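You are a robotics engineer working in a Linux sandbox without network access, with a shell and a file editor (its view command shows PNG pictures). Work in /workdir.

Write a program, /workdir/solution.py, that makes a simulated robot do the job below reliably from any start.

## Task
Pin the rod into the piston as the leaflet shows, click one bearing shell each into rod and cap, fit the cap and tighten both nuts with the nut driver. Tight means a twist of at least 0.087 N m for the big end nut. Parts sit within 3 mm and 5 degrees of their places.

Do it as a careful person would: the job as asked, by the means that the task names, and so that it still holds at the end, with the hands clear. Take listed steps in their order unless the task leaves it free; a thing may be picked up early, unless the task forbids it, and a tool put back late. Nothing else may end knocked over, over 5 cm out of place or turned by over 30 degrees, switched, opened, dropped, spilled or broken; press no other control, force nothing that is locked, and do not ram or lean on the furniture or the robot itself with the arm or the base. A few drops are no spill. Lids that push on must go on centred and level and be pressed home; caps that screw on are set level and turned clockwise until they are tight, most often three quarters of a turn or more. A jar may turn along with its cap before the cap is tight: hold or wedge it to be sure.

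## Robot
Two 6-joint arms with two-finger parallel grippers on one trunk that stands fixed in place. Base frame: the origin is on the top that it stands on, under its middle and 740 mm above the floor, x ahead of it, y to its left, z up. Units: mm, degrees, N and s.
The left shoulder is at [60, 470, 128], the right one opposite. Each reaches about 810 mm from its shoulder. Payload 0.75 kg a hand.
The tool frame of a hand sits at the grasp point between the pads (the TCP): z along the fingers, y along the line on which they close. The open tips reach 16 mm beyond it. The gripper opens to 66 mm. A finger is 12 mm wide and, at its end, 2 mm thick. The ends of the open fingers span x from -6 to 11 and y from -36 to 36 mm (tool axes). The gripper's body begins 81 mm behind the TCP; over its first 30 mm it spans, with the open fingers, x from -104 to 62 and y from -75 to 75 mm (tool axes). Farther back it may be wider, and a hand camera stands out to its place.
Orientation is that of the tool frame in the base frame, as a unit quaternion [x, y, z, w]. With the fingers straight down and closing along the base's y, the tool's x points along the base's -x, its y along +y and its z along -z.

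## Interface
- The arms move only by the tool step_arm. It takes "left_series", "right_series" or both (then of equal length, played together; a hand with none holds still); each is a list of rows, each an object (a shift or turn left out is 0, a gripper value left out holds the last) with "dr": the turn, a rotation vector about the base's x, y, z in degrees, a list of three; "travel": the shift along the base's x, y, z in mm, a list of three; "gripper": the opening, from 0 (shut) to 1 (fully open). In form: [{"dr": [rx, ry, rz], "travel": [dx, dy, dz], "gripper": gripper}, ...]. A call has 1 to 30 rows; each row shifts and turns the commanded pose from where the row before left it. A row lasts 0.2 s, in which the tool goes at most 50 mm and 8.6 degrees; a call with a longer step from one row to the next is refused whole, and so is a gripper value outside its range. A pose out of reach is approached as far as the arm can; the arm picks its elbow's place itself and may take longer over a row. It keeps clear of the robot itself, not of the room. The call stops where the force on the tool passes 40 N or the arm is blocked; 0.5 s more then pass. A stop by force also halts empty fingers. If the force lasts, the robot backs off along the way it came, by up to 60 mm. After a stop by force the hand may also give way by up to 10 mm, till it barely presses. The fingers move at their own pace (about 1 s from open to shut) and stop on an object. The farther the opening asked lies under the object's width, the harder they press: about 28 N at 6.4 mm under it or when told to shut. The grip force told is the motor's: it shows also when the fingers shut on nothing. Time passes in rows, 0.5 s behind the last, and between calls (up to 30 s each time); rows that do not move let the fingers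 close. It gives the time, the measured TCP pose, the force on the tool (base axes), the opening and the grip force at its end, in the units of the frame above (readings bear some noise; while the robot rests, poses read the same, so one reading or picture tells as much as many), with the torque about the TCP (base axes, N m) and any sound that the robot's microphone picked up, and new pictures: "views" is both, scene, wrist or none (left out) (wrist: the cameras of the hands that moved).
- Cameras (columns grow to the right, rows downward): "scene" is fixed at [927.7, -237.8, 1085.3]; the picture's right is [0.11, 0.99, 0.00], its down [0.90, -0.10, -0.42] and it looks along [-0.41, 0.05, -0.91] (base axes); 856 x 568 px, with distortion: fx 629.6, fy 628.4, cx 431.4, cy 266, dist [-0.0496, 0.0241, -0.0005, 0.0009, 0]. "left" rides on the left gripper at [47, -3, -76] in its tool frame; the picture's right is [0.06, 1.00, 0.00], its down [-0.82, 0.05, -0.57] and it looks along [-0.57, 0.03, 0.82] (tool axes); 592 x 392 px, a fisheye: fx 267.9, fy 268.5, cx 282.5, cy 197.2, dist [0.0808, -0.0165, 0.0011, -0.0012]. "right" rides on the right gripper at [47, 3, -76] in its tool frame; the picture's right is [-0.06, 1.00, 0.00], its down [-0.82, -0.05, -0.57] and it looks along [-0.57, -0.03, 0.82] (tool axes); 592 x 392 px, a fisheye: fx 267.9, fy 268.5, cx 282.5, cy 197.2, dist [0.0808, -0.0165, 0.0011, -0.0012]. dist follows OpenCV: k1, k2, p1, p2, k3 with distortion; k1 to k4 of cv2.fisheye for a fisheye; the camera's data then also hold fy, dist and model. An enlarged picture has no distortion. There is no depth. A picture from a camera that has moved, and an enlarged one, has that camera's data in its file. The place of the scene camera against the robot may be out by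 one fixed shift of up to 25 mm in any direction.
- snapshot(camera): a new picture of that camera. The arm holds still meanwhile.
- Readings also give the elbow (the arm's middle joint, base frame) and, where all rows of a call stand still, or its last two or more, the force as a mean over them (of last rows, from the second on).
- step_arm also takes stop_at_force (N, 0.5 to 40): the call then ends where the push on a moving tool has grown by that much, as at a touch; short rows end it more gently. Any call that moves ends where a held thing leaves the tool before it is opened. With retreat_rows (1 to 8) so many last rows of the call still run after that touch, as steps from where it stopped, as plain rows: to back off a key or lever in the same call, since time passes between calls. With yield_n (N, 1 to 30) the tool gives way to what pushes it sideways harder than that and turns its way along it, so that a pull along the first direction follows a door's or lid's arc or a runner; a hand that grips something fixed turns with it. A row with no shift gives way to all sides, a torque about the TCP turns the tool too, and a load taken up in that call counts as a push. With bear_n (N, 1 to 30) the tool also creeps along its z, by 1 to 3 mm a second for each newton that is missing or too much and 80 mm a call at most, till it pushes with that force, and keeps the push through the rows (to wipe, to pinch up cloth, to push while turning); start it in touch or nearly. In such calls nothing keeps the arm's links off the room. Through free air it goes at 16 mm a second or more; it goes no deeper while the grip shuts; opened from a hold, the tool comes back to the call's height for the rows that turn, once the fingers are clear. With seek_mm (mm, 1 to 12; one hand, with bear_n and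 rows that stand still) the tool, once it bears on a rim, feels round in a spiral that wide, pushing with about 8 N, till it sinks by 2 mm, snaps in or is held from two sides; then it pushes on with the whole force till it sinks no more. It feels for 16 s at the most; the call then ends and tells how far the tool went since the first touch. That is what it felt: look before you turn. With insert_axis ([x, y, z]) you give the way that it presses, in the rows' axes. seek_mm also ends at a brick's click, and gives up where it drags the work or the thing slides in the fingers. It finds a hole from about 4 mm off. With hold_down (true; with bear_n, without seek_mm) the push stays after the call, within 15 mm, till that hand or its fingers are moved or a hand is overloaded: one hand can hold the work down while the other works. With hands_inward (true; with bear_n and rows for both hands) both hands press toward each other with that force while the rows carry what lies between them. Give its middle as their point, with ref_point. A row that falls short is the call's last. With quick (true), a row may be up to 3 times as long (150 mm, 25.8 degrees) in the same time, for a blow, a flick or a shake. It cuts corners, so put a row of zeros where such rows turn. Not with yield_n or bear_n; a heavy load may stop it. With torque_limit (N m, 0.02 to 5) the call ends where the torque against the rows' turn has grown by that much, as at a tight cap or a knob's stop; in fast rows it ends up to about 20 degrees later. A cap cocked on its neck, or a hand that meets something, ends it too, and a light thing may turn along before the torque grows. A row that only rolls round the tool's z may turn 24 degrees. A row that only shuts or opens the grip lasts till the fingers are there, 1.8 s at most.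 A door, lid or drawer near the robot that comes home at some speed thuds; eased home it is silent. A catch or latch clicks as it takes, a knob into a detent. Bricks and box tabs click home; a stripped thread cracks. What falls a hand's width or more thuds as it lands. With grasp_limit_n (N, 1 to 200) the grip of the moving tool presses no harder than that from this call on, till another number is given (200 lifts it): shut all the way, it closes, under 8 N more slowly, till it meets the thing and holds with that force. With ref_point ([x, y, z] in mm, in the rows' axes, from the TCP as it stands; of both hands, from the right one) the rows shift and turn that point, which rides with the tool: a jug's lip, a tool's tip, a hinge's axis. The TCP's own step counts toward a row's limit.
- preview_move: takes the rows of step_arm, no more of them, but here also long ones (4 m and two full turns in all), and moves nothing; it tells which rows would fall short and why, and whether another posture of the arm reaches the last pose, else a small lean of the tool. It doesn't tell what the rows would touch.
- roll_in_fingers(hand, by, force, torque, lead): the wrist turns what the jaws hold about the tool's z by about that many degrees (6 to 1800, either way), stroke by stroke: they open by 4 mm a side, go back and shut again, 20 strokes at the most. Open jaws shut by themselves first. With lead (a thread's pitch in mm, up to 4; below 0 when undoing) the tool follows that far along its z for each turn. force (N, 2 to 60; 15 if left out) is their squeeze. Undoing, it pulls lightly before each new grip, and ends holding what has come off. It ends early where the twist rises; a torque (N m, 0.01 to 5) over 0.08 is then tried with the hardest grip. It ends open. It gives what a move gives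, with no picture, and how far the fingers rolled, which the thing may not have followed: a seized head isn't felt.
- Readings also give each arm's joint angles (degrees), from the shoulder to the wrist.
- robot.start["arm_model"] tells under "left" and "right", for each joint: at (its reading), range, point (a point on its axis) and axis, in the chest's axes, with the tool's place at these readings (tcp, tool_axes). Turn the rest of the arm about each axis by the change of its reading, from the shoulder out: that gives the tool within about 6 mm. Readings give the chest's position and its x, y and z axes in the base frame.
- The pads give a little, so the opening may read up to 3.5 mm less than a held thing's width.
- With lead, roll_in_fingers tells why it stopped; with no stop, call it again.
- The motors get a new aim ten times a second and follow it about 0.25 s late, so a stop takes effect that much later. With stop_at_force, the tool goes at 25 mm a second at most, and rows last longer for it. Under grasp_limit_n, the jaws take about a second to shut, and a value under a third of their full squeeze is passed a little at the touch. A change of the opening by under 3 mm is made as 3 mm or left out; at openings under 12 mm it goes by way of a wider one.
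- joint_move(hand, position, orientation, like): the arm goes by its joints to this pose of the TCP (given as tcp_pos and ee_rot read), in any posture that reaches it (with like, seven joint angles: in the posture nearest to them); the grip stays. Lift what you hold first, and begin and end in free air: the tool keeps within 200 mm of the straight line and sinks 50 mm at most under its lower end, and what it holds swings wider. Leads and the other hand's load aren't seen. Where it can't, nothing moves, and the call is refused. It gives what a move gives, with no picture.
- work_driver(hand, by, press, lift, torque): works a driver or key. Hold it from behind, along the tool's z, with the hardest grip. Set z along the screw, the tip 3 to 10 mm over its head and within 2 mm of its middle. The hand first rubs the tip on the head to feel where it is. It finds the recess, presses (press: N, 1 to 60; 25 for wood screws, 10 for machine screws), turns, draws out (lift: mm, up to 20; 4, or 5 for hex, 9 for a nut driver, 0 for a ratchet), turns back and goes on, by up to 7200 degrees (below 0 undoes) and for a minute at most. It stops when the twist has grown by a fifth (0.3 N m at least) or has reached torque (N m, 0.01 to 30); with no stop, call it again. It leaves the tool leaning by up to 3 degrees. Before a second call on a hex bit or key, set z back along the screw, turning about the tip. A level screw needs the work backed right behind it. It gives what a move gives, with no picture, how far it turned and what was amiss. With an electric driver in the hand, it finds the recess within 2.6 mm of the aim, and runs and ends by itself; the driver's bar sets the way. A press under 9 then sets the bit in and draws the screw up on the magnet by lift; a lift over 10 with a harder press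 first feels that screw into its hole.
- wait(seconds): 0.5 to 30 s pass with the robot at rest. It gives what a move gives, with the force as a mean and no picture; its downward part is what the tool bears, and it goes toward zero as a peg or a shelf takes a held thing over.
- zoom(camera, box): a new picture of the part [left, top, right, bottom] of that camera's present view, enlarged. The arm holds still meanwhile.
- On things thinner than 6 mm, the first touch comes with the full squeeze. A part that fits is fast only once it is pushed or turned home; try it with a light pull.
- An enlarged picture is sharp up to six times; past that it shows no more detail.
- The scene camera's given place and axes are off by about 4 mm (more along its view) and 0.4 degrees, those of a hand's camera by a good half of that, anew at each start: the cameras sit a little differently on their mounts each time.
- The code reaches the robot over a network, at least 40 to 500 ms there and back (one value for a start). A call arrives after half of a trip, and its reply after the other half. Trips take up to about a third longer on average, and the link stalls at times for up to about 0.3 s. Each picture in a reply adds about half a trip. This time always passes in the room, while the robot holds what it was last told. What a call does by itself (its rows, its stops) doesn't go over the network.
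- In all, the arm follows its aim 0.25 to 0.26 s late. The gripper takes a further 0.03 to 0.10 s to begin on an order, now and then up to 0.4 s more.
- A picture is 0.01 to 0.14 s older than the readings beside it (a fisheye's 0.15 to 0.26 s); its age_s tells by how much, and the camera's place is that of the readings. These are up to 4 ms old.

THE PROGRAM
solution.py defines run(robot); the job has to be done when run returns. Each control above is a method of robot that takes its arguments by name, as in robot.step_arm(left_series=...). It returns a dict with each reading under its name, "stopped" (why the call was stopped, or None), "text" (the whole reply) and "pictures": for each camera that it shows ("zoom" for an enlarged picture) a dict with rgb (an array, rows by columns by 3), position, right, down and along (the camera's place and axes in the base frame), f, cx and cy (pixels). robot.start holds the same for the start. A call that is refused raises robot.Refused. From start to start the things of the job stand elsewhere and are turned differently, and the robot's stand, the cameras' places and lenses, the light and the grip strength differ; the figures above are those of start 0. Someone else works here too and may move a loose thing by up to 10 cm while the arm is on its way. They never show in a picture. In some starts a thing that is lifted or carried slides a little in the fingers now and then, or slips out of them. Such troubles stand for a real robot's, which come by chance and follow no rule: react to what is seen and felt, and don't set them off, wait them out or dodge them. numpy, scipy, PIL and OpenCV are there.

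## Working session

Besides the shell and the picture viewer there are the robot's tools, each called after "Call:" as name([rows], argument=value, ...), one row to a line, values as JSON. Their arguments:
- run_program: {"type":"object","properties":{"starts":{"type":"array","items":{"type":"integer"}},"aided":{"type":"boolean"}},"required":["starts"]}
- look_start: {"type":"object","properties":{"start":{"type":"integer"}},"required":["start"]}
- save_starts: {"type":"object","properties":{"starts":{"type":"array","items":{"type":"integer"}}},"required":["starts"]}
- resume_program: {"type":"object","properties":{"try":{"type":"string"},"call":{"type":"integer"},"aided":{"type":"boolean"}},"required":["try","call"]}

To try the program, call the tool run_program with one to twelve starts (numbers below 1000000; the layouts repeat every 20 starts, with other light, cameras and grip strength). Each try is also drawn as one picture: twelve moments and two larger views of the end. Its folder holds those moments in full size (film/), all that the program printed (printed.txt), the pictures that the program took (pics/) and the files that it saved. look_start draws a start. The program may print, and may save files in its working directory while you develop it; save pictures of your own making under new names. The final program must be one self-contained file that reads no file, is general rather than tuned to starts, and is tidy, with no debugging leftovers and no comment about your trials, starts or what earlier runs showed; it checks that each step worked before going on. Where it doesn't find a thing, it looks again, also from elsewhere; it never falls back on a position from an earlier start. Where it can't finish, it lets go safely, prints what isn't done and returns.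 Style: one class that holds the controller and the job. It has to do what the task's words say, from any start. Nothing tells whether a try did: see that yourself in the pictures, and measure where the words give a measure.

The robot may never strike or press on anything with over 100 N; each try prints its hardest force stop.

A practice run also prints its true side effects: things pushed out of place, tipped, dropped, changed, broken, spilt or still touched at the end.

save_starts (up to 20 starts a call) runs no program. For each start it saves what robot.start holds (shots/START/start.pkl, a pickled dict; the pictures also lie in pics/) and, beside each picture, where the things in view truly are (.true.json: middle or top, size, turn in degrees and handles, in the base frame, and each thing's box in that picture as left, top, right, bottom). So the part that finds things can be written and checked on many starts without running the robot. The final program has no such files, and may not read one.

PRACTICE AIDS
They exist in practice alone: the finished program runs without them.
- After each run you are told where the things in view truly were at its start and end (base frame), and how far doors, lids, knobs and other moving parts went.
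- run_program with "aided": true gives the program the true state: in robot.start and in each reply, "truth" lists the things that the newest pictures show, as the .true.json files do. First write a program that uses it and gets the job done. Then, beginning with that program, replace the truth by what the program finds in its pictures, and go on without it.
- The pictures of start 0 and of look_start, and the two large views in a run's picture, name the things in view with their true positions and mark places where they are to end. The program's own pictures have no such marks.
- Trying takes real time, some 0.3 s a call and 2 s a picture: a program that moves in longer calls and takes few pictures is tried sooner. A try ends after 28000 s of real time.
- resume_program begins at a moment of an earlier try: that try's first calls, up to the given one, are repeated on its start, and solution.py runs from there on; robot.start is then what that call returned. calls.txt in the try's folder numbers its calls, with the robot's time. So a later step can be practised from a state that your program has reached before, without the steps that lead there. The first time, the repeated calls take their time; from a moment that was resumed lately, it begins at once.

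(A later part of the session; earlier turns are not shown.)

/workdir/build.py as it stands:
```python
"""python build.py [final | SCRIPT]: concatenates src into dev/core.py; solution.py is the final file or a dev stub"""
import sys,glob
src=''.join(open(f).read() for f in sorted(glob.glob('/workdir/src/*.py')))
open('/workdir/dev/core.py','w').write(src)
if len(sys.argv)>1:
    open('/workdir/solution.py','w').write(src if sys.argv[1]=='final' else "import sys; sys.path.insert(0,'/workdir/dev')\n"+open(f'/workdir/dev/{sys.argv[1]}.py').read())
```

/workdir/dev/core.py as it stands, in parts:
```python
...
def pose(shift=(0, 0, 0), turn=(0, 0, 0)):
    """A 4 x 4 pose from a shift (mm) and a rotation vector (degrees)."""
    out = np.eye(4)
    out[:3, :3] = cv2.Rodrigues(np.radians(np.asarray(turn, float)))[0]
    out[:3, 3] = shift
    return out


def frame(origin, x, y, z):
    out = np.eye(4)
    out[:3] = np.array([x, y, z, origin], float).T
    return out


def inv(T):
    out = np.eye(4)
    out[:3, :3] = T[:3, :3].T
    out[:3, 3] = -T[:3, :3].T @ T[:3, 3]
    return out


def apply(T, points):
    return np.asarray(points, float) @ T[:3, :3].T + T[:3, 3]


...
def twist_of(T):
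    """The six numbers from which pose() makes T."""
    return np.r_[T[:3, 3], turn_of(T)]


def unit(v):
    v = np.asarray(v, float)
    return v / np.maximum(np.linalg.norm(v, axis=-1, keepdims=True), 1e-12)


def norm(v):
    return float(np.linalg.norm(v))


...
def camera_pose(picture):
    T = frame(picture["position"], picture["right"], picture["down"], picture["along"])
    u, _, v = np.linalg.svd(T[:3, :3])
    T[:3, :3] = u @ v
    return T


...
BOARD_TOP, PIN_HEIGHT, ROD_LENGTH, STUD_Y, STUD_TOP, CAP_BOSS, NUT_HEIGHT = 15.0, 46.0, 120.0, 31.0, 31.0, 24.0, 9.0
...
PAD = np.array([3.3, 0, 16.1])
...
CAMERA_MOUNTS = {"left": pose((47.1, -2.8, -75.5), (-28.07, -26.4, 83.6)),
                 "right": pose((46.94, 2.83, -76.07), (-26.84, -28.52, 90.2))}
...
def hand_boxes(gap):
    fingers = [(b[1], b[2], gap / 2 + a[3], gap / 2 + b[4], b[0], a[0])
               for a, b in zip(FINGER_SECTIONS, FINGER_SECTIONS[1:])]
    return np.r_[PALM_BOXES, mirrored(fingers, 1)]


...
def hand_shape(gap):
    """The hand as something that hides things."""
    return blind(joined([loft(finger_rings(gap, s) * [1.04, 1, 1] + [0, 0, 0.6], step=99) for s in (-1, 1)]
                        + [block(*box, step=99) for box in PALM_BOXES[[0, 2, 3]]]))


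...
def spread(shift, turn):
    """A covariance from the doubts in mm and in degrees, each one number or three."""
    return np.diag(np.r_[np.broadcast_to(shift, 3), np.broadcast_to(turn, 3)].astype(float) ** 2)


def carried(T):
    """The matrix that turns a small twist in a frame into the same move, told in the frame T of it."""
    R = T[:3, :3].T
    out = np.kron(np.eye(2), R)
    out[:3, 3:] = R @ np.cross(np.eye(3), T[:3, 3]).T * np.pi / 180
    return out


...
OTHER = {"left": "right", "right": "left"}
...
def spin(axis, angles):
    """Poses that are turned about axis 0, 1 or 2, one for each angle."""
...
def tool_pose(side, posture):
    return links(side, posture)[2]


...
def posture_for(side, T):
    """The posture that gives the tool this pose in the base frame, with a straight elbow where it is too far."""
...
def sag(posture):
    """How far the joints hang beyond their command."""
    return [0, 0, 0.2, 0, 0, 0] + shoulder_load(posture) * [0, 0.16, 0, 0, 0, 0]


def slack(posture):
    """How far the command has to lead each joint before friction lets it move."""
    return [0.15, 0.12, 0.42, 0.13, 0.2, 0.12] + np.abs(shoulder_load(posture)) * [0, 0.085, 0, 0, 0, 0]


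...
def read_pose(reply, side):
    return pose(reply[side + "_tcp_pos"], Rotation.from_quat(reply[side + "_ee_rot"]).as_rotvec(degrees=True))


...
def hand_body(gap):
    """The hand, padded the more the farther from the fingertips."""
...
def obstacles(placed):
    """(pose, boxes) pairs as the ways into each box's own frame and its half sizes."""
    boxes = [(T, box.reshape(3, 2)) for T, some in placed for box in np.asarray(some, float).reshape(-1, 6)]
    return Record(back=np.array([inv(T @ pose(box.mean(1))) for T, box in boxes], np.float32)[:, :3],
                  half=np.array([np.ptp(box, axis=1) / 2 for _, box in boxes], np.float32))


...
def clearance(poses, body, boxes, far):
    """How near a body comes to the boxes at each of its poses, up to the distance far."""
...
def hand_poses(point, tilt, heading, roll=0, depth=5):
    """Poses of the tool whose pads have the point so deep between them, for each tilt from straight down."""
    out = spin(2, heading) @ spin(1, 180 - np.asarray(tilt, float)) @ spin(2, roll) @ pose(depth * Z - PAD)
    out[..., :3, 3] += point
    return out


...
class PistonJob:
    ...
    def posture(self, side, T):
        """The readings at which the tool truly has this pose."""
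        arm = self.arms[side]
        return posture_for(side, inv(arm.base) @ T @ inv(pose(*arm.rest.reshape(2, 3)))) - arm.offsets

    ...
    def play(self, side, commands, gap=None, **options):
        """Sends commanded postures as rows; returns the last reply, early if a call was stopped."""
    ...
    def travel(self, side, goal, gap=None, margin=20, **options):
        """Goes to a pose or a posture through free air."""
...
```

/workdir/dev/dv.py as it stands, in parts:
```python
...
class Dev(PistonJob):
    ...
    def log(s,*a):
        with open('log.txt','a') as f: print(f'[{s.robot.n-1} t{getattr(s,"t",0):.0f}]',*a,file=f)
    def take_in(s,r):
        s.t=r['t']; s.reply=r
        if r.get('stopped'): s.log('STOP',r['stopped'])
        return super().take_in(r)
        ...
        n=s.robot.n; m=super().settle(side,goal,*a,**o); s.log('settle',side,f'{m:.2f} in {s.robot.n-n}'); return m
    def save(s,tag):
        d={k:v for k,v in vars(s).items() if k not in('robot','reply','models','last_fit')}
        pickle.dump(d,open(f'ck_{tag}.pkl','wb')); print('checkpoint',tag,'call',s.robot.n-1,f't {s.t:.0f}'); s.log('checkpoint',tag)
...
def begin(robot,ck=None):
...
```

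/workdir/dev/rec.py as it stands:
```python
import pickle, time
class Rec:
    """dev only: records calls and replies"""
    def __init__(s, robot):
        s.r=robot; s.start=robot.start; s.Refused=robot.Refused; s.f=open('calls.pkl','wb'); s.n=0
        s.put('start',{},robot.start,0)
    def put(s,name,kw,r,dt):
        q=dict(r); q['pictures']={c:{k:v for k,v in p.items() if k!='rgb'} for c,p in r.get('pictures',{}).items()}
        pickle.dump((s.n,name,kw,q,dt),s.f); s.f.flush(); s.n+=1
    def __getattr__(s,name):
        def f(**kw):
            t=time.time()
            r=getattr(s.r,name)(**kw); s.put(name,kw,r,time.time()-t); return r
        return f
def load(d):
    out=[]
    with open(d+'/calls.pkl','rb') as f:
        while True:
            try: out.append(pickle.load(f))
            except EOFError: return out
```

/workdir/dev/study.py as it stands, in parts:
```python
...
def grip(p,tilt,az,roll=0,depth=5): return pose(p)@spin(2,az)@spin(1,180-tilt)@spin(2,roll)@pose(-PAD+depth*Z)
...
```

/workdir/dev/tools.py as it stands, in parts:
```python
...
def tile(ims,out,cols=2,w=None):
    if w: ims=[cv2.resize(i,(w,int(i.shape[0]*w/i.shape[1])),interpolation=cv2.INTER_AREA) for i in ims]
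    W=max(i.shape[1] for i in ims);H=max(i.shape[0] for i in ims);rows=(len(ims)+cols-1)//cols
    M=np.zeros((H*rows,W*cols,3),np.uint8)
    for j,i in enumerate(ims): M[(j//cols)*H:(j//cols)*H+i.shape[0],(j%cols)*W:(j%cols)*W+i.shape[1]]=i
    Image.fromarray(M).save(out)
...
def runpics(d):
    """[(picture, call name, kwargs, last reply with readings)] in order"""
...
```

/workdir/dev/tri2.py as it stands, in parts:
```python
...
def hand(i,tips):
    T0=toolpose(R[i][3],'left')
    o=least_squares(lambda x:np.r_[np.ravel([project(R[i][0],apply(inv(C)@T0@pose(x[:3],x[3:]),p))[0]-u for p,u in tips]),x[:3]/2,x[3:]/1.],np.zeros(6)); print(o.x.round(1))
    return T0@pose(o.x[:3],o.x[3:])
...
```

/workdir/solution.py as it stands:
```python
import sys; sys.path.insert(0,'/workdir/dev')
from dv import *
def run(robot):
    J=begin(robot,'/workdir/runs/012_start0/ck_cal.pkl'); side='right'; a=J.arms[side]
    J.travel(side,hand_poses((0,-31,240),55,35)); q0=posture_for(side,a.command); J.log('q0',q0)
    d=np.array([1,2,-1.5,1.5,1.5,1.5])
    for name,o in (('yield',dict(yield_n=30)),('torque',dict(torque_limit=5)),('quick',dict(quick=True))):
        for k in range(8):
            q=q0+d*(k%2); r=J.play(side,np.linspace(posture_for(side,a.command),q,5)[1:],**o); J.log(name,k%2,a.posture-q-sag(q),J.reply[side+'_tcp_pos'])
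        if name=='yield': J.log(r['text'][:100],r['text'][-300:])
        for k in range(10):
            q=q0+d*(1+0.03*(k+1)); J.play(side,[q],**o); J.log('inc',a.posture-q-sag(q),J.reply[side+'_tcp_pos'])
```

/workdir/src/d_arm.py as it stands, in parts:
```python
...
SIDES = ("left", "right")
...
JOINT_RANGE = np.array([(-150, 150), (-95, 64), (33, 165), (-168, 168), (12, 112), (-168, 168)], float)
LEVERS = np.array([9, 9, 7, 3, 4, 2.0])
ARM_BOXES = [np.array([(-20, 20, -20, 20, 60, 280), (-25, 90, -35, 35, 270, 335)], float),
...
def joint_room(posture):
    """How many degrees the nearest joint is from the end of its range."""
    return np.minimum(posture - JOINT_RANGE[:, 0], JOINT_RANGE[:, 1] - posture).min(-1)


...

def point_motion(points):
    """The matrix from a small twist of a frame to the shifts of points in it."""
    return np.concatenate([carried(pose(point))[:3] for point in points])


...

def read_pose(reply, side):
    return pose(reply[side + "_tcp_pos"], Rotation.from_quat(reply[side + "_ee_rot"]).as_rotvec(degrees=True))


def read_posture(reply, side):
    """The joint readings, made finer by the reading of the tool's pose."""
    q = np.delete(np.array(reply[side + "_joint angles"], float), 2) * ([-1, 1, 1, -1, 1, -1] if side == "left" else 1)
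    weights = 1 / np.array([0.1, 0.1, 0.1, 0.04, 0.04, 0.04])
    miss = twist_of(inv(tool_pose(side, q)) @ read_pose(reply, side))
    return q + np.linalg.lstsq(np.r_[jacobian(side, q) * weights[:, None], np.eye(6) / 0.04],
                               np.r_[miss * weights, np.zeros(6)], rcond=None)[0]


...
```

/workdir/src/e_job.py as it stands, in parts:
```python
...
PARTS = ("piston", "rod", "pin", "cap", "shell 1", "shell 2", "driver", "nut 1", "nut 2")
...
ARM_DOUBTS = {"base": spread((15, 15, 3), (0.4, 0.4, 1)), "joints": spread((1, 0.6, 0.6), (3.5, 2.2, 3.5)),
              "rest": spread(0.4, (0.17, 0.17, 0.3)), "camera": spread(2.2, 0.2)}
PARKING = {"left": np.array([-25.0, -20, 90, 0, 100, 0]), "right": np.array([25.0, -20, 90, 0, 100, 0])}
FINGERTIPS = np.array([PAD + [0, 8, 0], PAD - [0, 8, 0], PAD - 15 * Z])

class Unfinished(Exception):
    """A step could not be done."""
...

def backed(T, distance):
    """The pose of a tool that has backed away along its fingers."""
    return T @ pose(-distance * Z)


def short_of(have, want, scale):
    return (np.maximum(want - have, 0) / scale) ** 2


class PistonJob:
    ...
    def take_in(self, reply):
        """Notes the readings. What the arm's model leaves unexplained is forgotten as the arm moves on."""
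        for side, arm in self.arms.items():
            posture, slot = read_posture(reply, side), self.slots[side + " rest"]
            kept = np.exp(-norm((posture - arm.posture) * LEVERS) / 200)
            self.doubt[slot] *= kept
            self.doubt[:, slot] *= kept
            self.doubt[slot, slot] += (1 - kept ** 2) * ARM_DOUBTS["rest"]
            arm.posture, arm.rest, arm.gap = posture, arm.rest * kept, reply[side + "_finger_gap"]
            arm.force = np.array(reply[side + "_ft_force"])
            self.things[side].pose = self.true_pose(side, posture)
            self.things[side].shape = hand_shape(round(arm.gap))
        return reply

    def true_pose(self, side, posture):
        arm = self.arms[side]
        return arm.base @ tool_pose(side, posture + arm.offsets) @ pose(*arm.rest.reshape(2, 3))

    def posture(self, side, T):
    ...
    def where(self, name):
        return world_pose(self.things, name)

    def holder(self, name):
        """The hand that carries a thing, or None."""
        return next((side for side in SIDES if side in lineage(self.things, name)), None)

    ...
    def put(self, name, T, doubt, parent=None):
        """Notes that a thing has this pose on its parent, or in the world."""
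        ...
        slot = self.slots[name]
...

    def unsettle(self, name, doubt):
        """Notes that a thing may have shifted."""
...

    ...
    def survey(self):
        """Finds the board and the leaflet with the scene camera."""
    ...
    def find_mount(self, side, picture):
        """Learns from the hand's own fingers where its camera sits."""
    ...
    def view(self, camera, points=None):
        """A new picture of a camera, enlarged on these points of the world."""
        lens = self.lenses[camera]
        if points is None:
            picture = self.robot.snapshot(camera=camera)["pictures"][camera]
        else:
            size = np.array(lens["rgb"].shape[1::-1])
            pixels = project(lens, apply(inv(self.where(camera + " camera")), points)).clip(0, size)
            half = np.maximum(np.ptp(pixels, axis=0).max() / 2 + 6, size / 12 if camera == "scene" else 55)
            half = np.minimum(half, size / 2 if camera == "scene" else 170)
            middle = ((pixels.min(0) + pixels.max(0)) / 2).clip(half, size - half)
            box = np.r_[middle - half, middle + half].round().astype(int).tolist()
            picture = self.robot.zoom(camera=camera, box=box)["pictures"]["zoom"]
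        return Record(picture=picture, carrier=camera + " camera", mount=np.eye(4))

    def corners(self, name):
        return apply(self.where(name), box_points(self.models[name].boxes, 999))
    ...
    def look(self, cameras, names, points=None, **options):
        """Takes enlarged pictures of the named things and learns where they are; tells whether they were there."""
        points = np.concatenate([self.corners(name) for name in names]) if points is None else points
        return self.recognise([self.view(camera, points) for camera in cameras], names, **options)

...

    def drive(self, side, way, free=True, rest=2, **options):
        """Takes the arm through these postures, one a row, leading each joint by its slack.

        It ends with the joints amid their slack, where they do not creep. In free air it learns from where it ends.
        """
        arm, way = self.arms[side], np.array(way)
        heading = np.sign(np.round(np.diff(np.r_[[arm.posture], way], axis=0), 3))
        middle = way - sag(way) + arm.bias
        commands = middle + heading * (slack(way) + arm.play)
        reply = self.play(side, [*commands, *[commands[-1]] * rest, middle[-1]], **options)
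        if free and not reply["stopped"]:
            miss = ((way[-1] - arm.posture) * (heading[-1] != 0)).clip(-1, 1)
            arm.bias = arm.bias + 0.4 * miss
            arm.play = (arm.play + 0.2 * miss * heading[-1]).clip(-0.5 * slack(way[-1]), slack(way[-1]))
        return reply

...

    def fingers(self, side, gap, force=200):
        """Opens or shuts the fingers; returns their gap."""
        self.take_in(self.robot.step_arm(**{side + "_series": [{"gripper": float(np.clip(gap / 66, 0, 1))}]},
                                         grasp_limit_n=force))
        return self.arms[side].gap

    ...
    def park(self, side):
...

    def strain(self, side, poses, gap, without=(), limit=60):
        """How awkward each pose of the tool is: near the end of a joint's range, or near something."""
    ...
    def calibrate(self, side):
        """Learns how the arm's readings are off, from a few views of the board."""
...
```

```bash
cd /workdir; cut -c1-220 runs/016_start0/log.txt
```

```text
[22 t69] q0 [ 47.5   30.47  55.21 -16.54  36.82  21.11]
[23 t70] yield 0 [-0.2  -0.07  0.31  0.03  0.18 -0.11] [541.6, 1.6, 255.2]
[24 t72] yield 1 [-0.31 -1.29  1.52  0.02 -0.62 -0.14] [532.9, 11.4, 245.3]
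[25 t74] yield 0 [-0.22  0.74  0.43  1.2   0.02 -0.72] [541.2, 4.5, 244.5]
[26 t76] yield 1 [-0.29 -1.32  1.49  0.05 -0.61 -0.2 ] [532.7, 11.6, 245.8]
[27 t77] yield 0 [-0.01  0.75  0.42  0.45  0.18 -0.07] [540.4, 5.0, 244.4]
[28 t79] yield 1 [-0.4  -1.25  1.3   0.63 -0.4  -0.72] [532.8, 11.4, 245.6]
[29 t81] yield 0 [-0.02  0.79  0.33  0.66  0.21 -0.32] [540.4, 5.2, 244.5]
[30 t83] yield 1 [-0.3  -1.18  1.08  0.14 -0.18 -0.31] [532.9, 11.5, 246.3]
[30 t83] t: 82.7
left_tcp_pos: [304.7, 356.4, 334.8]
left_ee_rot: [0.215, 0.972, -0.02, 0.088]
left_ft_force: r_gap: 66.0
right_gripper_force: 0.0
right_joint angles: [48.2, 32.9, 0.0, 55.0, -14.9, 38.1, 22.3]
right_elbow: [201.9, -311.2, 347.9]
right joints allow a turn about the tool's z of: [150.0, -190.0]
chest position: [-0.2, -0.1, 128.3]
chest axes: [[1.0, 0.0, 0.0], [0.0, 1.0, 0.0], [0.0, 0.0, 1.0]]
[31 t84] inc [-0.32 -1.18  1.05  0.1  -0.16 -0.35] [533.0, 11.6, 245.9]
[32 t85] inc [-0.33 -1.18  1.01  0.01 -0.17 -0.33] [533.0, 11.8, 245.9]
[33 t86] inc [-0.22 -1.17  1.07 -0.14 -0.24 -0.1 ] [532.1, 13.0, 244.9]
[34 t87] inc [-0.23 -1.09  1.01 -0.22 -0.09 -0.08] [532.1, 13.0, 243.6]
[35 t88] inc [-0.26 -1.11  1.01  0.71 -0.34 -0.61] [530.9, 15.1, 243.6]
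[36 t89] inc [-0.27 -1.16  1.08  0.6  -0.45 -0.62] [530.9, 15.2, 243.5]
[37 t90] inc [-0.33 -1.17  1.11  0.69 -0.36 -0.77] [530.9, 14.9, 242.6]
[38 t92] inc [-0.36 -1.2   1.09  0.65 -0.38 -0.81] [531.0, 15.0, 242.6]
[39 t93] inc [-0.39 -1.25  1.12  0.57 -0.41 -0.6 ] [531.1, 15.0, 242.6]
[40 t94] inc [-0.4  -1.16  1.04  0.47 -0.24 -0.54] [531.1, 15.1, 241.4]
[41 t95] torque 0 [ 0.04  0.79  0.31  0.47  0.19 -0.28] [540.1, 5.6, 244.8]
[42 t97] torque 1 [-0.38 -1.27  1.71  0.15 -0.75 -0.29] [533.1, 10.9, 243.7]
[43 t99] torque 0 [ 0.02  0.77  0.39  0.41  0.03 -0.04] [540.5, 5.6, 244.8]
[44 t100] torque 1 [-0.22 -1.12  0.94  0.45 -0.17 -0.52] [532.0, 12.8, 246.5]
[45 t102] torque 0 [-0.02  0.67  0.52  0.75  0.11 -0.4 ] [540.0, 5.2, 244.6]
[46 t104] torque 1 [-0.48 -1.23  1.33  0.86 -0.59 -0.83] [533.3, 11.4, 245.6]
[47 t106] torque 0 [0.14 0.62 0.62 0.28 0.06 0.3 ] [539.1, 5.7, 244.7]
[48 t108] torque 1 [-0.47 -1.36  1.11  0.73  0.09 -0.81] [532.9, 10.0, 247.0]
[49 t109] inc [-0.45 -1.18  0.94  0.71  0.14 -0.87] [533.0, 11.0, 245.7]
[50 t110] inc [-0.48 -1.17  0.89  0.67 -0.02 -0.92] [533.3, 11.4, 246.0]
[51 t111] inc [-0.44 -1.23  0.97  0.59 -0.12 -0.88] [532.8, 11.9, 245.8]
[52 t112] inc [-0.44 -1.24  1.    0.57 -0.37 -0.58] [532.8, 12.8, 245.9]
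[53 t113] inc [-0.47 -1.26  1.02  0.52 -0.42 -0.62] [532.8, 12.9, 245.6]
[54 t114] inc [-0.47 -1.28  1.06  0.45 -0.6  -0.48] [532.8, 13.5, 245.5]
[55 t115] inc [-0.4  -1.35  1.14  0.24 -0.71 -0.2 ] [532.2, 14.1, 245.6]
[56 t116] inc [-0.38 -1.39  1.2   0.1  -0.76 -0.14] [531.9, 14.4, 245.3]
[57 t117] inc [-0.35 -1.06  0.74  0.26  0.25 -0.28] [531.3, 14.4, 241.8]
[58 t118] inc [-0.32 -1.11  0.77  0.21  0.24 -0.24] [530.8, 14.8, 241.7]
[59 t120] quick 0 [ 0.02  0.6   0.31  0.83  0.43 -0.57] [539.3, 5.2, 246.2]
[60 t122] quick 1 [-0.39 -1.11  1.11  0.39 -0.4  -0.67] [533.6, 11.6, 245.7]
[61 t124] quick 0 [-0.1   0.9   0.12  0.74  0.32 -0.37] [541.2, 4.9, 244.5]
[62 t125] quick 1 [-0.29 -0.91  0.83  0.43 -0.19 -0.31] [533.1, 12.7, 245.0]
[63 t127] quick 0 [ 0.02  0.87  0.31  0.29 -0.01  0.  ] [540.9, 5.6, 244.6]
[64 t129] quick 1 [-0.45 -1.22  1.8   0.45 -0.74 -0.59] [533.3, 10.7, 242.2]
[65 t131] quick 0 [-0.09  0.84  0.41  0.78  0.02 -0.67] [540.9, 5.3, 243.8]
[66 t132] quick 1 [-0.2  -1.26  1.43  0.17 -0.39  0.04] [531.6, 12.1, 244.8]
[67 t134] inc [-0.23 -1.3   1.46  0.12 -0.44 -0.01] [531.7, 12.2, 244.8]
[68 t135] inc [-0.25 -1.33  1.43 -0.04 -0.41  0.09] [531.9, 12.1, 244.9]
[69 t136] inc [-0.26 -1.14  1.37 -0.11 -0.51  0.17] [532.3, 13.0, 243.0]
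[70 t137] inc [-0.28 -1.13  1.01  0.62 -0.21 -0.8 ] [531.3, 14.0, 243.9]
[71 t138] inc [-0.31 -1.15  1.02  0.57 -0.26 -0.85] [531.4, 14.1, 243.8]
[72 t139] inc [-0.34 -1.2   1.06  0.53 -0.31 -0.89] [531.4, 14.2, 243.8]
[73 t140] inc [-0.36 -1.23  1.05  0.51 -0.31 -0.75] [531.4, 14.3, 243.7]
[74 t142] inc [-0.39 -1.22  1.16  0.48 -0.39 -0.78] [531.4, 14.4, 242.4]
[75 t143] inc [-0.37 -1.25  1.15  0.35 -0.39 -0.61] [531.2, 14.7, 242.4]
[76 t144] inc [-0.39 -1.25  1.16  0.31 -0.29 -0.55] [531.0, 14.7, 241.6]
```

```bash
cd /workdir; cat > dev/x2.py <<'E'
from dv import *
def jm(J,side,q):
    T=tool_pose(side,q)
    r=J.robot.joint_move(hand=side,position=T[:3,3].tolist(),orientation=Rotation.from_matrix(T[:3,:3]).as_quat().tolist(),like=J.reply[side+'_joint angles'])
    J.take_in(r); J.arms[side].command=T; return r
def run(robot):
    J=begin(robot,'/workdir/runs/012_start0/ck_cal.pkl'); side='right'; a=J.arms[side]; out=[]
    T0=hand_poses((0,-31,240),55,35); J.travel(side,T0)
    for mode in ('jm','y1','y4','p1','p1z'):
        dice=np.random.default_rng(1); E=[]
        for k in range(11):
            goal=pose(dice.normal(size=3)*1.0)@T0; q=J.posture(side,goal); d=np.array([.3,.5,-.6,.8,.6,.8])
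            for s,qq in ((-1,q-d),(1,q)):
                cmd=qq-sag(qq)+s*np.sign(d)*slack(qq); c0=posture_for(side,a.command)
                if mode=='jm': jm(J,side,cmd)
                elif mode=='y1': J.play(side,[cmd],yield_n=30)
                elif mode=='y4': J.play(side,np.linspace(c0,cmd,5)[1:],yield_n=30)
                elif mode=='p1': J.play(side,[cmd])
                elif mode=='p1z': J.play(side,[cmd]*4)
            E.append(np.r_[apply(J.things[side].pose,PAD)-apply(goal,PAD),a.posture-q])
        E=np.array(E)[1:]; J.log(mode,'mean',E.mean(0),'sd',E.std(0))
E
python build.py x2
```

```text
(no output)
```

Call:
resume_program(try="012_start0", call=21)

```text
start 0: the program ran to its end; ended at 221 s after 111 calls; force stops 0; side effects: none; picture: runs/017_start0/film.png
truly, at the start (base frame, mm): forged piston rod middle [485.0, -130.0, 100.0], turned 90.0 degrees; wrist pin middle [615.0, -120.0, 35.0], turned 90.0 degrees; big end cap middle [485.0, 190.0, 34.0], turned 90.0 degrees; bearing shell middle [615.0, -240.0, 35.0], turned 90.0 degrees; bearing shell middle [515.0, -240.0, 35.0], turned 90.0 degrees; big end nut middle [395.0, 108.0, 20.0], turned 117.0 degrees; big end nut middle [457.0, 264.0, 20.0], turned -54.0 degrees; mailer leaflet middle [233.0, -860.0, 173.0], turned 90.0 degrees; piston leaflet middle [243.0, -34.0, 133.0], turned 90.0 degrees; stubby nut driver middle [575.0, 310.0, 64.0], turned 90.0 degrees; piston parts board middle [535.0, 30.0, 81.0], turned 90.0 degrees; slipper piston middle [555.0, 30.0, 41.0], turned 90.0 degrees; cylinder head leaflet middle [27.0, -860.0, 173.0], turned 90.0 degrees
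truly, at the end (base frame, mm): forged piston rod middle [485.0, -130.0, 100.0], turned 90.0 degrees; wrist pin middle [615.0, -120.0, 35.0], turned 90.0 degrees; big end cap middle [485.0, 190.0, 34.0], turned 90.0 degrees; bearing shell middle [615.0, -240.0, 35.0], turned 90.0 degrees; bearing shell middle [515.0, -240.0, 35.0], turned 90.0 degrees; big end nut middle [457.0, 264.0, 20.0], turned -54.0 degrees; slipper piston middle [555.0, 30.0, 41.0], turned 90.0 degrees; piston parts board middle [535.0, 30.0, 81.0], turned 90.0 degrees; piston leaflet middle [243.0, -34.0, 133.0], turned 90.0 degrees; stubby nut driver middle [575.0, 310.0, 64.0], turned 90.0 degrees
```

```bash
cd /workdir; cut -c1-220 runs/017_start0/log.txt
```

```text
[44 t94] jm mean [-0.68 -1.7  -0.42 -0.06 -0.22  0.25  0.12  0.33 -0.  ] sd [0.27 0.27 0.27 0.08 0.09 0.18 0.29 0.2  0.29]
[66 t120] y1 mean [-0.91 -1.31 -0.63 -0.03 -0.25  0.38  0.1   0.14  0.01] sd [0.52 0.53 0.21 0.08 0.07 0.13 0.24 0.14 0.25]
[88 t158] y4 mean [-0.65 -1.64 -0.3  -0.05 -0.25  0.31  0.05  0.23  0.01] sd [0.22 0.34 0.67 0.05 0.08 0.15 0.21 0.17 0.22]
[110 t183] p1 mean [-0.37 -1.58 -0.72 -0.06 -0.21  0.35 -0.    0.12  0.02] sd [1.12 1.1  0.99 0.15 0.23 0.36 0.26 0.23 0.35]
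[132 t221] p1z mean [-1.21 -1.3  -0.79 -0.02 -0.26  0.38  0.16  0.22 -0.07] sd [1.1  1.15 0.98 0.13 0.28 0.4  0.3  0.19 0.38]
```

```bash
cd /workdir
python - <<'E'
s=open('src/e_job.py').read()
old=s[s.index("    def drive(self"):s.index("    def fingers(self")]
new='''    def commands(self, side, way):
        """The commands that bring the joints to these postures in turn, in spite of their sag and friction."""
        arm = self.arms[side]
        heading = np.sign(np.diff(np.r_[[arm.posture], way], axis=0))
        return way - sag(way) + arm.bias + heading * (slack(way) + arm.play)

    def adapt(self, side, aim, moves, gain):
        """Learns about sag and friction from how near a move through free air came to its aim."""
        arm = self.arms[side]
        miss = (aim - arm.posture).clip(-1.5, 1.5) * (np.abs(moves) > 0.8 * LEAST_MOVES)
        arm.bias = arm.bias + 0.75 * gain * miss
        arm.play = (arm.play + 0.25 * gain * miss * np.sign(moves)).clip(-0.4 * slack(aim), 0.6 * slack(aim))

    def follow(self, side, corners, step, **options):
        """Goes through these postures at about step mm a row, easing in and out."""
        corners = np.array([self.arms[side].posture, *corners])
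        lengths = np.r_[0, np.cumsum(np.linalg.norm(np.diff(corners, axis=0) * LEVERS, axis=1))]
        share = np.linspace(0, 1, int(lengths[-1] / step * 1.3) + 2)[1:]
        share = share - 0.12 * np.sin(2 * np.pi * share)
        way = np.array([np.interp(share * lengths[-1], lengths, joint) for joint in corners.T]).T
        return self.play(side, self.commands(side, way), **options)

    def command(self, side, posture):
        """Gives the joints a new command close to the last; this is more exact than rows are."""
        arm, T = self.arms[side], tool_pose(side, posture)
        if joint_room(posture) > 0:
            try:
                like = np.insert(posture * JOINT_SIGNS[side], 2, 0).tolist()
                reply = self.take_in(self.robot.joint_move(hand=side, position=T[:3, 3].tolist(), like=like,
                                                           orientation=Rotation.from_matrix(T[:3, :3]).as_quat().tolist()))
                arm.command = tool_pose(side, arm.posture) if reply["stopped"] else T
                return reply
            except self.robot.Refused:
                pass
        return self.play(side, np.linspace(posture_for(side, arm.command), posture, 3)[1:], yield_n=30)

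    def move(self, side, goal, gain=0.0):
        """A short, straight move of the tool to a pose; with a gain, it is through free air and is learnt from."""
        aim = self.posture(side, goal)
        moves = aim - self.arms[side].posture
        reply = self.command(side, self.commands(side, aim[None])[0])
        self.adapt(side, aim, moves, gain * (not reply["stopped"]))
        return reply

    def relax(self, side):
        """Lets the arm rest where it is, with no push on anything and no creep."""
        arm = self.arms[side]
        self.command(side, arm.posture - sag(arm.posture) + arm.bias)

    def miss(self, side, goal, points):
        """How far these points of the tool are, in the world, from where they are at the goal."""
        return apply(self.things[side].pose, points) - apply(goal, points)

    def settle(self, side, goal, way, tolerance=0.5, points=FINGERTIPS, tries=5):
        """Comes to a pose along a way, again and again till the points lie close to their places across that way."""
        arm, way = self.arms[side], unit(way)
        for attempt in range(tries):
            aim = self.posture(side, goal)
            moves = aim - self.posture(side, pose(-3 * way) @ goal)
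            moves = np.where(moves < 0, -1, 1) * np.maximum(np.abs(moves), LEAST_MOVES)
            if attempt or (goal - self.things[side].pose)[:3, 3] @ way < 5:
                self.move(side, self.true_pose(side, aim - moves))
            self.move(side, goal, gain=0.8 if attempt < 2 else 0.5)
            miss = self.miss(side, goal, points)
            miss = np.linalg.norm(miss - 0.6 * np.outer(miss @ way, way), axis=1).max()
            if miss < tolerance * (1 + 0.12 * attempt):
                break
        return miss

'''
s=s.replace(old,new)
s=s.replace('''FINGERTIPS = np''','''LEAST_MOVES = np.array([0.12, 0.15, 0.25, 0.45, 0.3, 0.45])
FINGERTIPS = np''')
s=s.replace('''        for side, arm in self.arms.items():
            posture, slot = read_posture(reply, side), self.slots[side + " rest"]
            kept = np.exp(-norm((posture - arm.posture) * LEVERS) / 200)
            self.doubt[slot] *= kept
            self.doubt[:, slot] *= kept
            self.doubt[slot, slot] += (1 - kept ** 2) * ARM_DOUBTS["rest"]
            arm.posture, arm.rest, arm.gap = posture, arm.rest * kept, reply[side + "_finger_gap"]
            arm.force = np.array(reply[side + "_ft_force"])
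            self.things[side].pose = self.true_pose(side, posture)
            self.things[side].shape = hand_shape(round(arm.gap))
        return reply
''','''        for side, arm in self.arms.items():
            self.note_posture(side, read_posture(reply, side))
            arm.gap, arm.force = reply[side + "_finger_gap"], np.array(reply[side + "_ft_force"])
            self.things[side].shape = hand_shape(round(arm.gap))
        return reply

    def note_posture(self, side, posture):
        """What the arm's model leaves unexplained is forgotten as the arm moves on."""
        arm, slot = self.arms[side], self.slots[side + " rest"]
        kept = np.exp(-norm((posture - arm.posture) * LEVERS) / 200)
        self.doubt[slot] *= kept
        self.doubt[:, slot] *= kept
        self.doubt[slot, slot] += (1 - kept ** 2) * ARM_DOUBTS["rest"]
        arm.posture, arm.rest = posture, arm.rest * kept
        self.things[side].pose = self.true_pose(side, posture)
''').replace('''        """Notes the readings. What the arm's model leaves unexplained is forgotten as the arm moves on."""
''','')
s=s.replace('''            picture = self.robot.zoom(camera=camera, box=box)["pictures"]["zoom"]
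''','''            picture = self.robot.zoom(camera=camera, box=box)["pictures"]["zoom"]
        if camera in SIDES:
            self.note_posture(camera, posture_for(camera, camera_pose(picture) @ inv(CAMERA_MOUNTS[camera])))
''')
open('src/e_job.py','w').write(s)
s=open('src/d_arm.py').read()
s=s.replace('''np.delete(np.array(reply[side + "_joint angles"], float), 2) * ([-1, 1, 1, -1, 1, -1] if side == "left" else 1)''','''np.delete(np.array(reply[side + "_joint angles"], float), 2) * JOINT_SIGNS[side]''')
s=s.replace('LEVERS = np','JOINT_SIGNS = {"left": np.array([-1, 1, 1, -1, 1, -1]), "right": np.ones(6)}\nLEVERS = np')
old=s[s.index("def point_motion"):s.index("def read_pose")]
s=s.replace(old,'')
open('src/d_arm.py','w').write(s)
E
python build.py; cd dev; cat > t_mount.py <<'E'
from tools import *
np.set_printoptions(precision=3,suppress=True,linewidth=200)
for side in SIDES:
  for s in (0,5,13):
    D=[]
    for p,name,kw,r in runpics(f'/workdir/runs/010_start{s}')[3:]:
        if p['cam']==side and name!='zoom': D.append(twist_of(inv(tool_pose(side,read_posture(r,side))@CAMERA_MOUNTS[side])@camera_pose(p)))
    D=np.array(D); print(side,s,len(D),D.mean(0),D.std(0), twist_of(CAMERA_MOUNTS[side]@pose(*D.mean(0).reshape(2,3))))
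E
python t_mount.py
```

```text
left 0 29 [-0.232 -0.047 -0.223 -0.061 -0.063 -0.04 ] [0.429 0.301 0.304 0.073 0.054 0.069] [ 47.252  -3.042 -75.655 -28.062 -26.503  83.57 ]
left 5 30 [-0.319 -0.078 -0.537 -0.066  0.049  0.003] [0.513 0.273 0.302 0.047 0.029 0.039] [ 47.452  -3.141 -75.895 -28.159 -26.41   83.577]
left 13 28 [-0.326  0.161 -0.357 -0.087 -0.011 -0.027] [0.311 0.397 0.352 0.037 0.049 0.042] [ 47.153  -3.13  -75.884 -28.123 -26.479  83.563]
right 0 29 [ 0.067 -0.061  0.275  0.004 -0.07   0.036] [0.197 0.192 0.194 0.071 0.051 0.053] [ 46.828   2.89  -75.81  -26.794 -28.564  90.257]
right 5 30 [-0.006 -0.013  0.257 -0.062  0.073  0.017] [0.189 0.206 0.241 0.027 0.037 0.045] [ 46.803   2.815 -75.852 -26.948 -28.511  90.182]
right 13 31 [ 0.051 -0.226  0.129 -0.048 -0.013  0.017] [0.184 0.243 0.195 0.063 0.044 0.045] [ 47.047   2.887 -75.834 -26.872 -28.566  90.212]
```

```bash
cd /workdir/dev; cat > t_mount.py <<'E'
from tools import *
np.set_printoptions(precision=3,suppress=True,linewidth=200)
for side in SIDES:
  for s in (0,5,13):
    D=[];F=[];G=[]
    for p,name,kw,r in runpics(f'/workdir/runs/010_start{s}')[3:]:
        if p['cam']==side and name!='zoom':
            D.append(twist_of(inv(read_pose(r,side)@CAMERA_MOUNTS[side])@camera_pose(p)))
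            q=np.delete(np.array(r[side + "_joint angles"], float), 2) * JOINT_SIGNS[side]
            F.append((tool_pose(side,q)-read_pose(r,side))[:3,3]); G.append((tool_pose(side,read_posture(r,side))-read_pose(r,side))[:3,3])
    D=np.array(D); print(side,s,D.mean(0),D.std(0),'fk',np.mean(F,0),np.std(F,0),np.std(G,0))
E
python t_mount.py
```

```text
left 0 [-0.199 -0.044 -0.161 -0.046 -0.08  -0.031] [0.412 0.27  0.294 0.082 0.068 0.078] fk [ 0.265 -0.203 -0.203] [0.284 0.324 0.407] [0.049 0.054 0.027]
left 5 [-0.326 -0.051 -0.45  -0.037  0.044  0.023] [0.441 0.227 0.281 0.049 0.041 0.045] fk [ 0.251 -0.243 -0.127] [0.264 0.301 0.389] [0.042 0.046 0.035]
left 13 [-0.252  0.16  -0.281 -0.068 -0.031 -0.024] [0.285 0.374 0.334 0.053 0.055 0.04 ] fk [ 0.308 -0.204 -0.172] [0.22  0.268 0.332] [0.045 0.047 0.031]
right 0 [ 0.031 -0.01   0.349  0.04  -0.058  0.024] [0.206 0.228 0.204 0.08  0.056 0.057] fk [ 0.234  0.203 -0.134] [0.284 0.322 0.443] [0.041 0.051 0.033]
right 5 [-0.017  0.05   0.316 -0.035  0.082  0.005] [0.246 0.254 0.263 0.036 0.046 0.06 ] fk [ 0.293  0.139 -0.11 ] [0.253 0.307 0.379] [0.049 0.045 0.043]
right 13 [ 0.051 -0.218  0.197 -0.023 -0.01  -0.   ] [0.244 0.29  0.201 0.077 0.051 0.051] fk [ 0.364  0.099 -0.295] [0.218 0.301 0.407] [0.041 0.048 0.031]
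```

```bash
cd /workdir; python - <<'E'
s=open('src/e_job.py').read()
s=s.replace('''        if camera in SIDES:
            self.note_posture(camera, posture_for(camera, camera_pose(picture) @ inv(CAMERA_MOUNTS[camera])))
''','')
s=s.replace('''        points = np.concatenate([self.corners(name) for name in names]) if points is None else points
''','''        if self.looked:
            self.take_in(self.robot.wait(seconds=0.5))
        self.looked = True
        points = np.concatenate([self.corners(name) for name in names]) if points is None else points
''')
s=s.replace('''            self.things[side].shape = hand_shape(round(arm.gap))
        return reply
''','''            self.things[side].shape = hand_shape(round(arm.gap))
        self.looked = False
        return reply
''')
s=s.replace('''def backed(T''','''def grips(width, gap, points, tilts, headings, rolls=(0, 180), depth=3):
    """Ways to hold a thing, in its own frame: how wide it is there, how far to open and the poses of the tool."""
    return Record(width=width, gap=gap, depth=depth, poses=np.array(
        [hand_poses(*choice, depth) for choice in itertools.product(points, tilts, headings, rolls)]))


def clash(first, first_poses, second, second_poses):
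    """How much each pair of grips on one thing gets in each other's way."""
    boxes = obstacles([(np.eye(4), hand_boxes(first.gap))])
    relative = np.linalg.inv(first_poses)[:, None] @ second_poses
    return short_of(clearance(relative, hand_body(second.gap), boxes, 6), 6, 1.5).reshape(len(first_poses), -1)


def backed(T''')
open('src/e_job.py','w').write(s)
E
cat > src/f_steps.py <<'E'

    # ------------------------------------------------------------ taking and handing on

    def grip_costs(self, side, name, grip, places, lift):
        """How awkward each grip is with the thing at each of the places, with the way to it and the lift off it."""
        own = obstacles([(np.eye(4), self.models[name].boxes)])
        poses = (np.array(places)[:, None] @ grip.poses).reshape(-1, 4, 4)
        cost = np.tile(short_of(clearance(grip.poses, hand_body(grip.gap), own, 2), 2, 0.6), len(places))
        for T, gap, weight in ((poses, grip.gap, 1), (backed(poses, 40), grip.gap, 0.5), (pose(lift) @ poses, grip.width, 0.5)):
            near = cost < 60
            cost[near] += weight * self.strain(side, T[near], round(gap), [name])
            cost[~near] += 20
        return cost.reshape(len(places), -1)

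    def grasp(self, side, name, grip, T, force=200):
        """Comes up to a thing, looks at it and shuts the fingers on it; T is the tool's pose in the thing's frame."""
        self.travel(side, backed(self.where(name) @ T, 40), gap=grip.gap)
        if not self.look([side], [name]):
            raise Unfinished(f"the {name} is not where it was")
        self.move(side, backed(self.where(name) @ T, 16), gain=0.8)
        self.look([side], [name])
        goal = self.where(name) @ T
        self.settle(side, goal, goal[:3, 2], 0.8)
        if abs(self.fingers(side, 0, force) - grip.width + 1.5) > 2.8:
            raise Unfinished(f"the fingers missed the {name}")
        pads = pose(PAD - grip.depth * Z)
        slip = twist_of(inv(goal @ pads) @ self.things[side].pose @ pads) * [1, 0, 1, 0.5, 1, 0]
        held = inv(T @ pads @ pose(*slip.reshape(2, 3)) @ inv(pads))
        self.put(name, held, np.zeros((6, 6)), side)
        self.loosened(name, grip.depth)

    def loosened(self, name, depth, scale=1.0):
        """Notes that a held thing may have shifted between the pads."""
        C = carried(inv(pose(PAD - depth * Z)) @ self.things[name].pose)
        self.unsettle(name, C @ spread((0.7, 0.2, 0.7), (1.2, 2.5, 0.8)) @ C.T * scale ** 2)

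    def let_go(self, side, name, gap, doubt):
        """Opens the fingers and backs away from a thing."""
        if self.holder(name) == side:
            self.put(name, self.where(name), doubt)
        self.fingers(side, gap)
        self.move(side, backed(self.things[side].pose, 35), gain=0.5)

    def tool_for(self, name, T):
        """The pose of the tool that brings a held thing to this pose."""
        return T @ inv(self.where(name)) @ self.things[self.holder(name)].pose

    def hand_over(self, name, first, grip, costs, lean):
        """Passes a thing to the other hand, in the air; the thing leans by no more than about so many degrees."""
        giver, dice = self.holder(name), np.random.default_rng(0)
        taker, held = OTHER[giver], inv(self.things[name].pose)
        costs = costs + clash(first, held[None], grip, grip.poses)[0]
        best = None
        for k in np.argsort(costs)[:4]:
            places = (spin(2, dice.uniform(0, 360, 1500)) @ spin(1, dice.uniform(0, lean, 1500))
                      @ spin(2, dice.uniform(0, 360, 1500)))
            places[:, :3, 3] = dice.uniform((330, -120, 260), (520, 120, 430), (1500, 3))
            places = self.arms[giver].base @ places
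            ends = [(giver, places @ held), (taker, places @ grip.poses[k]), (taker, backed(places @ grip.poses[k], 40))]
            cost = sum(short_of(joint_room(self.posture(side, T)), 25, 10) for side, T in ends)
            cost += np.linalg.norm((self.posture(giver, ends[0][1]) - self.arms[giver].posture) * LEVERS, axis=1) / 700
            good = np.argsort(cost)[:40]
            cost = costs[k] + cost[good] + sum(self.strain(side, T[good], 66, [name]) for side, T in ends)
            if best is None or cost.min() < best[0]:
                best = cost.min(), k, places[good[cost.argmin()]]
        _, k, place = best
        self.travel(giver, place @ held, margin=25)
        self.relax(giver)
        self.grasp(taker, name, grip, grip.poses[k])
        self.let_go(giver, name, first.gap, None)
        self.park(giver)
        return k

    def fetch(self, name, grip, places, lift, relay=None, lean=10):
        """Gets a thing into a hand that can bring it to one of the places, if need be by way of the other hand.

        Returns that hand and that place.
        """
        here = [self.where(name)]
        placing = {side: self.grip_costs(side, name, grip, places, lift) for side in SIDES}
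        choices = []
        for side in SIDES:
            cost = self.grip_costs(side, name, grip, here, lift)[0] + placing[side].min(0)
            choices.append((cost.min(), side, grip, cost.argmin()))
            if relay is not None:
                taking, giving = self.grip_costs(side, name, relay, here, lift)[0], placing[OTHER[side]].min(0)
                i, j = np.argsort(taking)[:16], np.argsort(giving)[:24]
                cost = (taking[i, None] + giving[j] + clash(relay, relay.poses[i], grip, grip.poses[j])).min(1)
                choices.append((cost.min() + 5, side, relay, i[cost.argmin()]))
        self.choices = choices
        cost, side, first, k = min(choices, key=lambda choice: choice[0])
        self.park(OTHER[side])
        self.grasp(side, name, first, first.poses[k])
        for share in (0.4, 0.6):
            self.move(side, pose(share * np.array(lift)) @ self.things[side].pose, gain=0.8 * (share > 0.5))
        self.look([side], [name])
        if first is relay:
            side = OTHER[side]
            k = self.hand_over(name, first, grip, placing[side].min(0), lean)
            self.look([side], [name])
        return side, places[placing[side][:, k].argmin()]

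    # ------------------------------------------------------------ the steps of the leaflet

    def set_rod(self):
        """Stands the rod in the piston, its small end between the bosses."""
        shank = grips(21.5, 30, [(0, 0, z) for z in (-56, -63, -70)], range(45, 86, 5), (0, 180))
        ring = grips(20, 32, [(0, 0, -33)], range(0, 61, 5), (90, -90), depth=4)
        seat = self.where("piston") @ pose((PIN_HEIGHT + ROD_LENGTH) * Z)
        side, seat = self.fetch("rod", shank, [seat, seat @ spin(2, 180)], 42 * Z, ring)
        self.travel(side, self.tool_for("rod", pose(44 * Z) @ seat))
        return side, seat
E
cat > dev/x3.py <<'E'
from dv import *
def run(robot):
    J=begin(robot); J.survey()
    for side in SIDES: J.find_mount(side,robot.start['pictures'][side])
    for side in SIDES: J.park(side)
    for side in SIDES:
        J.calibrate(side); a=J.arms[side]; J.log(side,'offsets',a.offsets,'base',twist_of(inv(a.base)),'cam',J.things[side+' camera'].pose[:3,3])
        J.park(side)
    J.save('cal')
    try:
        side,seat=J.set_rod(); J.look([side,'scene'],['rod','piston']); J.save('hover')
    finally: J.log([(round(c[0],1),c[1],c[2].width,c[3]) for c in J.choices])
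E
python - <<'E'
s=open('/workdir/dev/dv.py').read()
s=s.replace("    def save(s,tag):","""    def fingers(s,side,gap,*a,**o):
        g=super().fingers(side,gap,*a,**o); s.log('fingers',side,gap,'->',g,'force',s.reply[side+'_gripper_force']); return g
    def adapt(s,side,aim,moves,gain):
        a=s.arms[side]
        with open('moves.pkl','ab') as f: pickle.dump(dict(n=s.robot.n-1,side=side,aim=aim,moves=moves,gain=gain,cmd=posture_for(side,a.command),q=a.posture,held=[n for n in PARTS if n in s.things and s.holder(n)==side]),f)
        super().adapt(side,aim,moves,gain)
    def save(s,tag):""").replace("'last_fit')","'last_fit','choices')")
open('/workdir/dev/dv.py','w').write(s)
E
python build.py x3
```

```text
(no output)
```

Call:
run_program(starts=[0])

```text
start 0: the program ran to its end; ended at 90 s after 47 calls; force stops 0; side effects: pr rod is still touched; picture: runs/018_start0/film.png
truly, at the start (base frame, mm): forged piston rod middle [485.0, -130.0, 100.0], turned 90.0 degrees; wrist pin middle [615.0, -120.0, 35.0], turned 90.0 degrees; big end cap middle [485.0, 190.0, 34.0], turned 90.0 degrees; bearing shell middle [615.0, -240.0, 35.0], turned 90.0 degrees; bearing shell middle [515.0, -240.0, 35.0], turned 90.0 degrees; big end nut middle [395.0, 108.0, 20.0], turned 117.0 degrees; big end nut middle [457.0, 264.0, 20.0], turned -54.0 degrees; mailer leaflet middle [233.0, -860.0, 173.0], turned 90.0 degrees; piston leaflet middle [243.0, -34.0, 133.0], turned 90.0 degrees; stubby nut driver middle [575.0, 310.0, 64.0], turned 90.0 degrees; piston parts board middle [535.0, 30.0, 81.0], turned 90.0 degrees; slipper piston middle [555.0, 30.0, 41.0], turned 90.0 degrees; cylinder head leaflet middle [27.0, -860.0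, 173.0], turned 90.0 degrees
truly, at the end (base frame, mm): forged piston rod middle [556.0, 27.0, 153.0], turned 90.0 degrees; wrist pin middle [615.0, -120.0, 35.0], turned 90.0 degrees; big end cap middle [485.0, 190.0, 34.0], turned 90.0 degrees; bearing shell middle [615.0, -240.0, 35.0], turned 90.0 degrees; bearing shell middle [515.0, -240.0, 35.0], turned 90.0 degrees; big end nut middle [395.0, 108.0, 20.0], turned 117.0 degrees; big end nut middle [457.0, 264.0, 20.0], turned -54.0 degrees; slipper piston middle [555.0, 30.0, 41.0], turned 90.0 degrees; piston parts board middle [535.0, 30.0, 81.0], turned 90.0 degrees; stubby nut driver middle [575.0, 310.0, 64.0], turned 90.0 degrees; piston leaflet middle [243.0, -34.0, 133.0], turned 90.0 degrees
checkpoint cal call 21 t 48
checkpoint hover call 47 t 88
```

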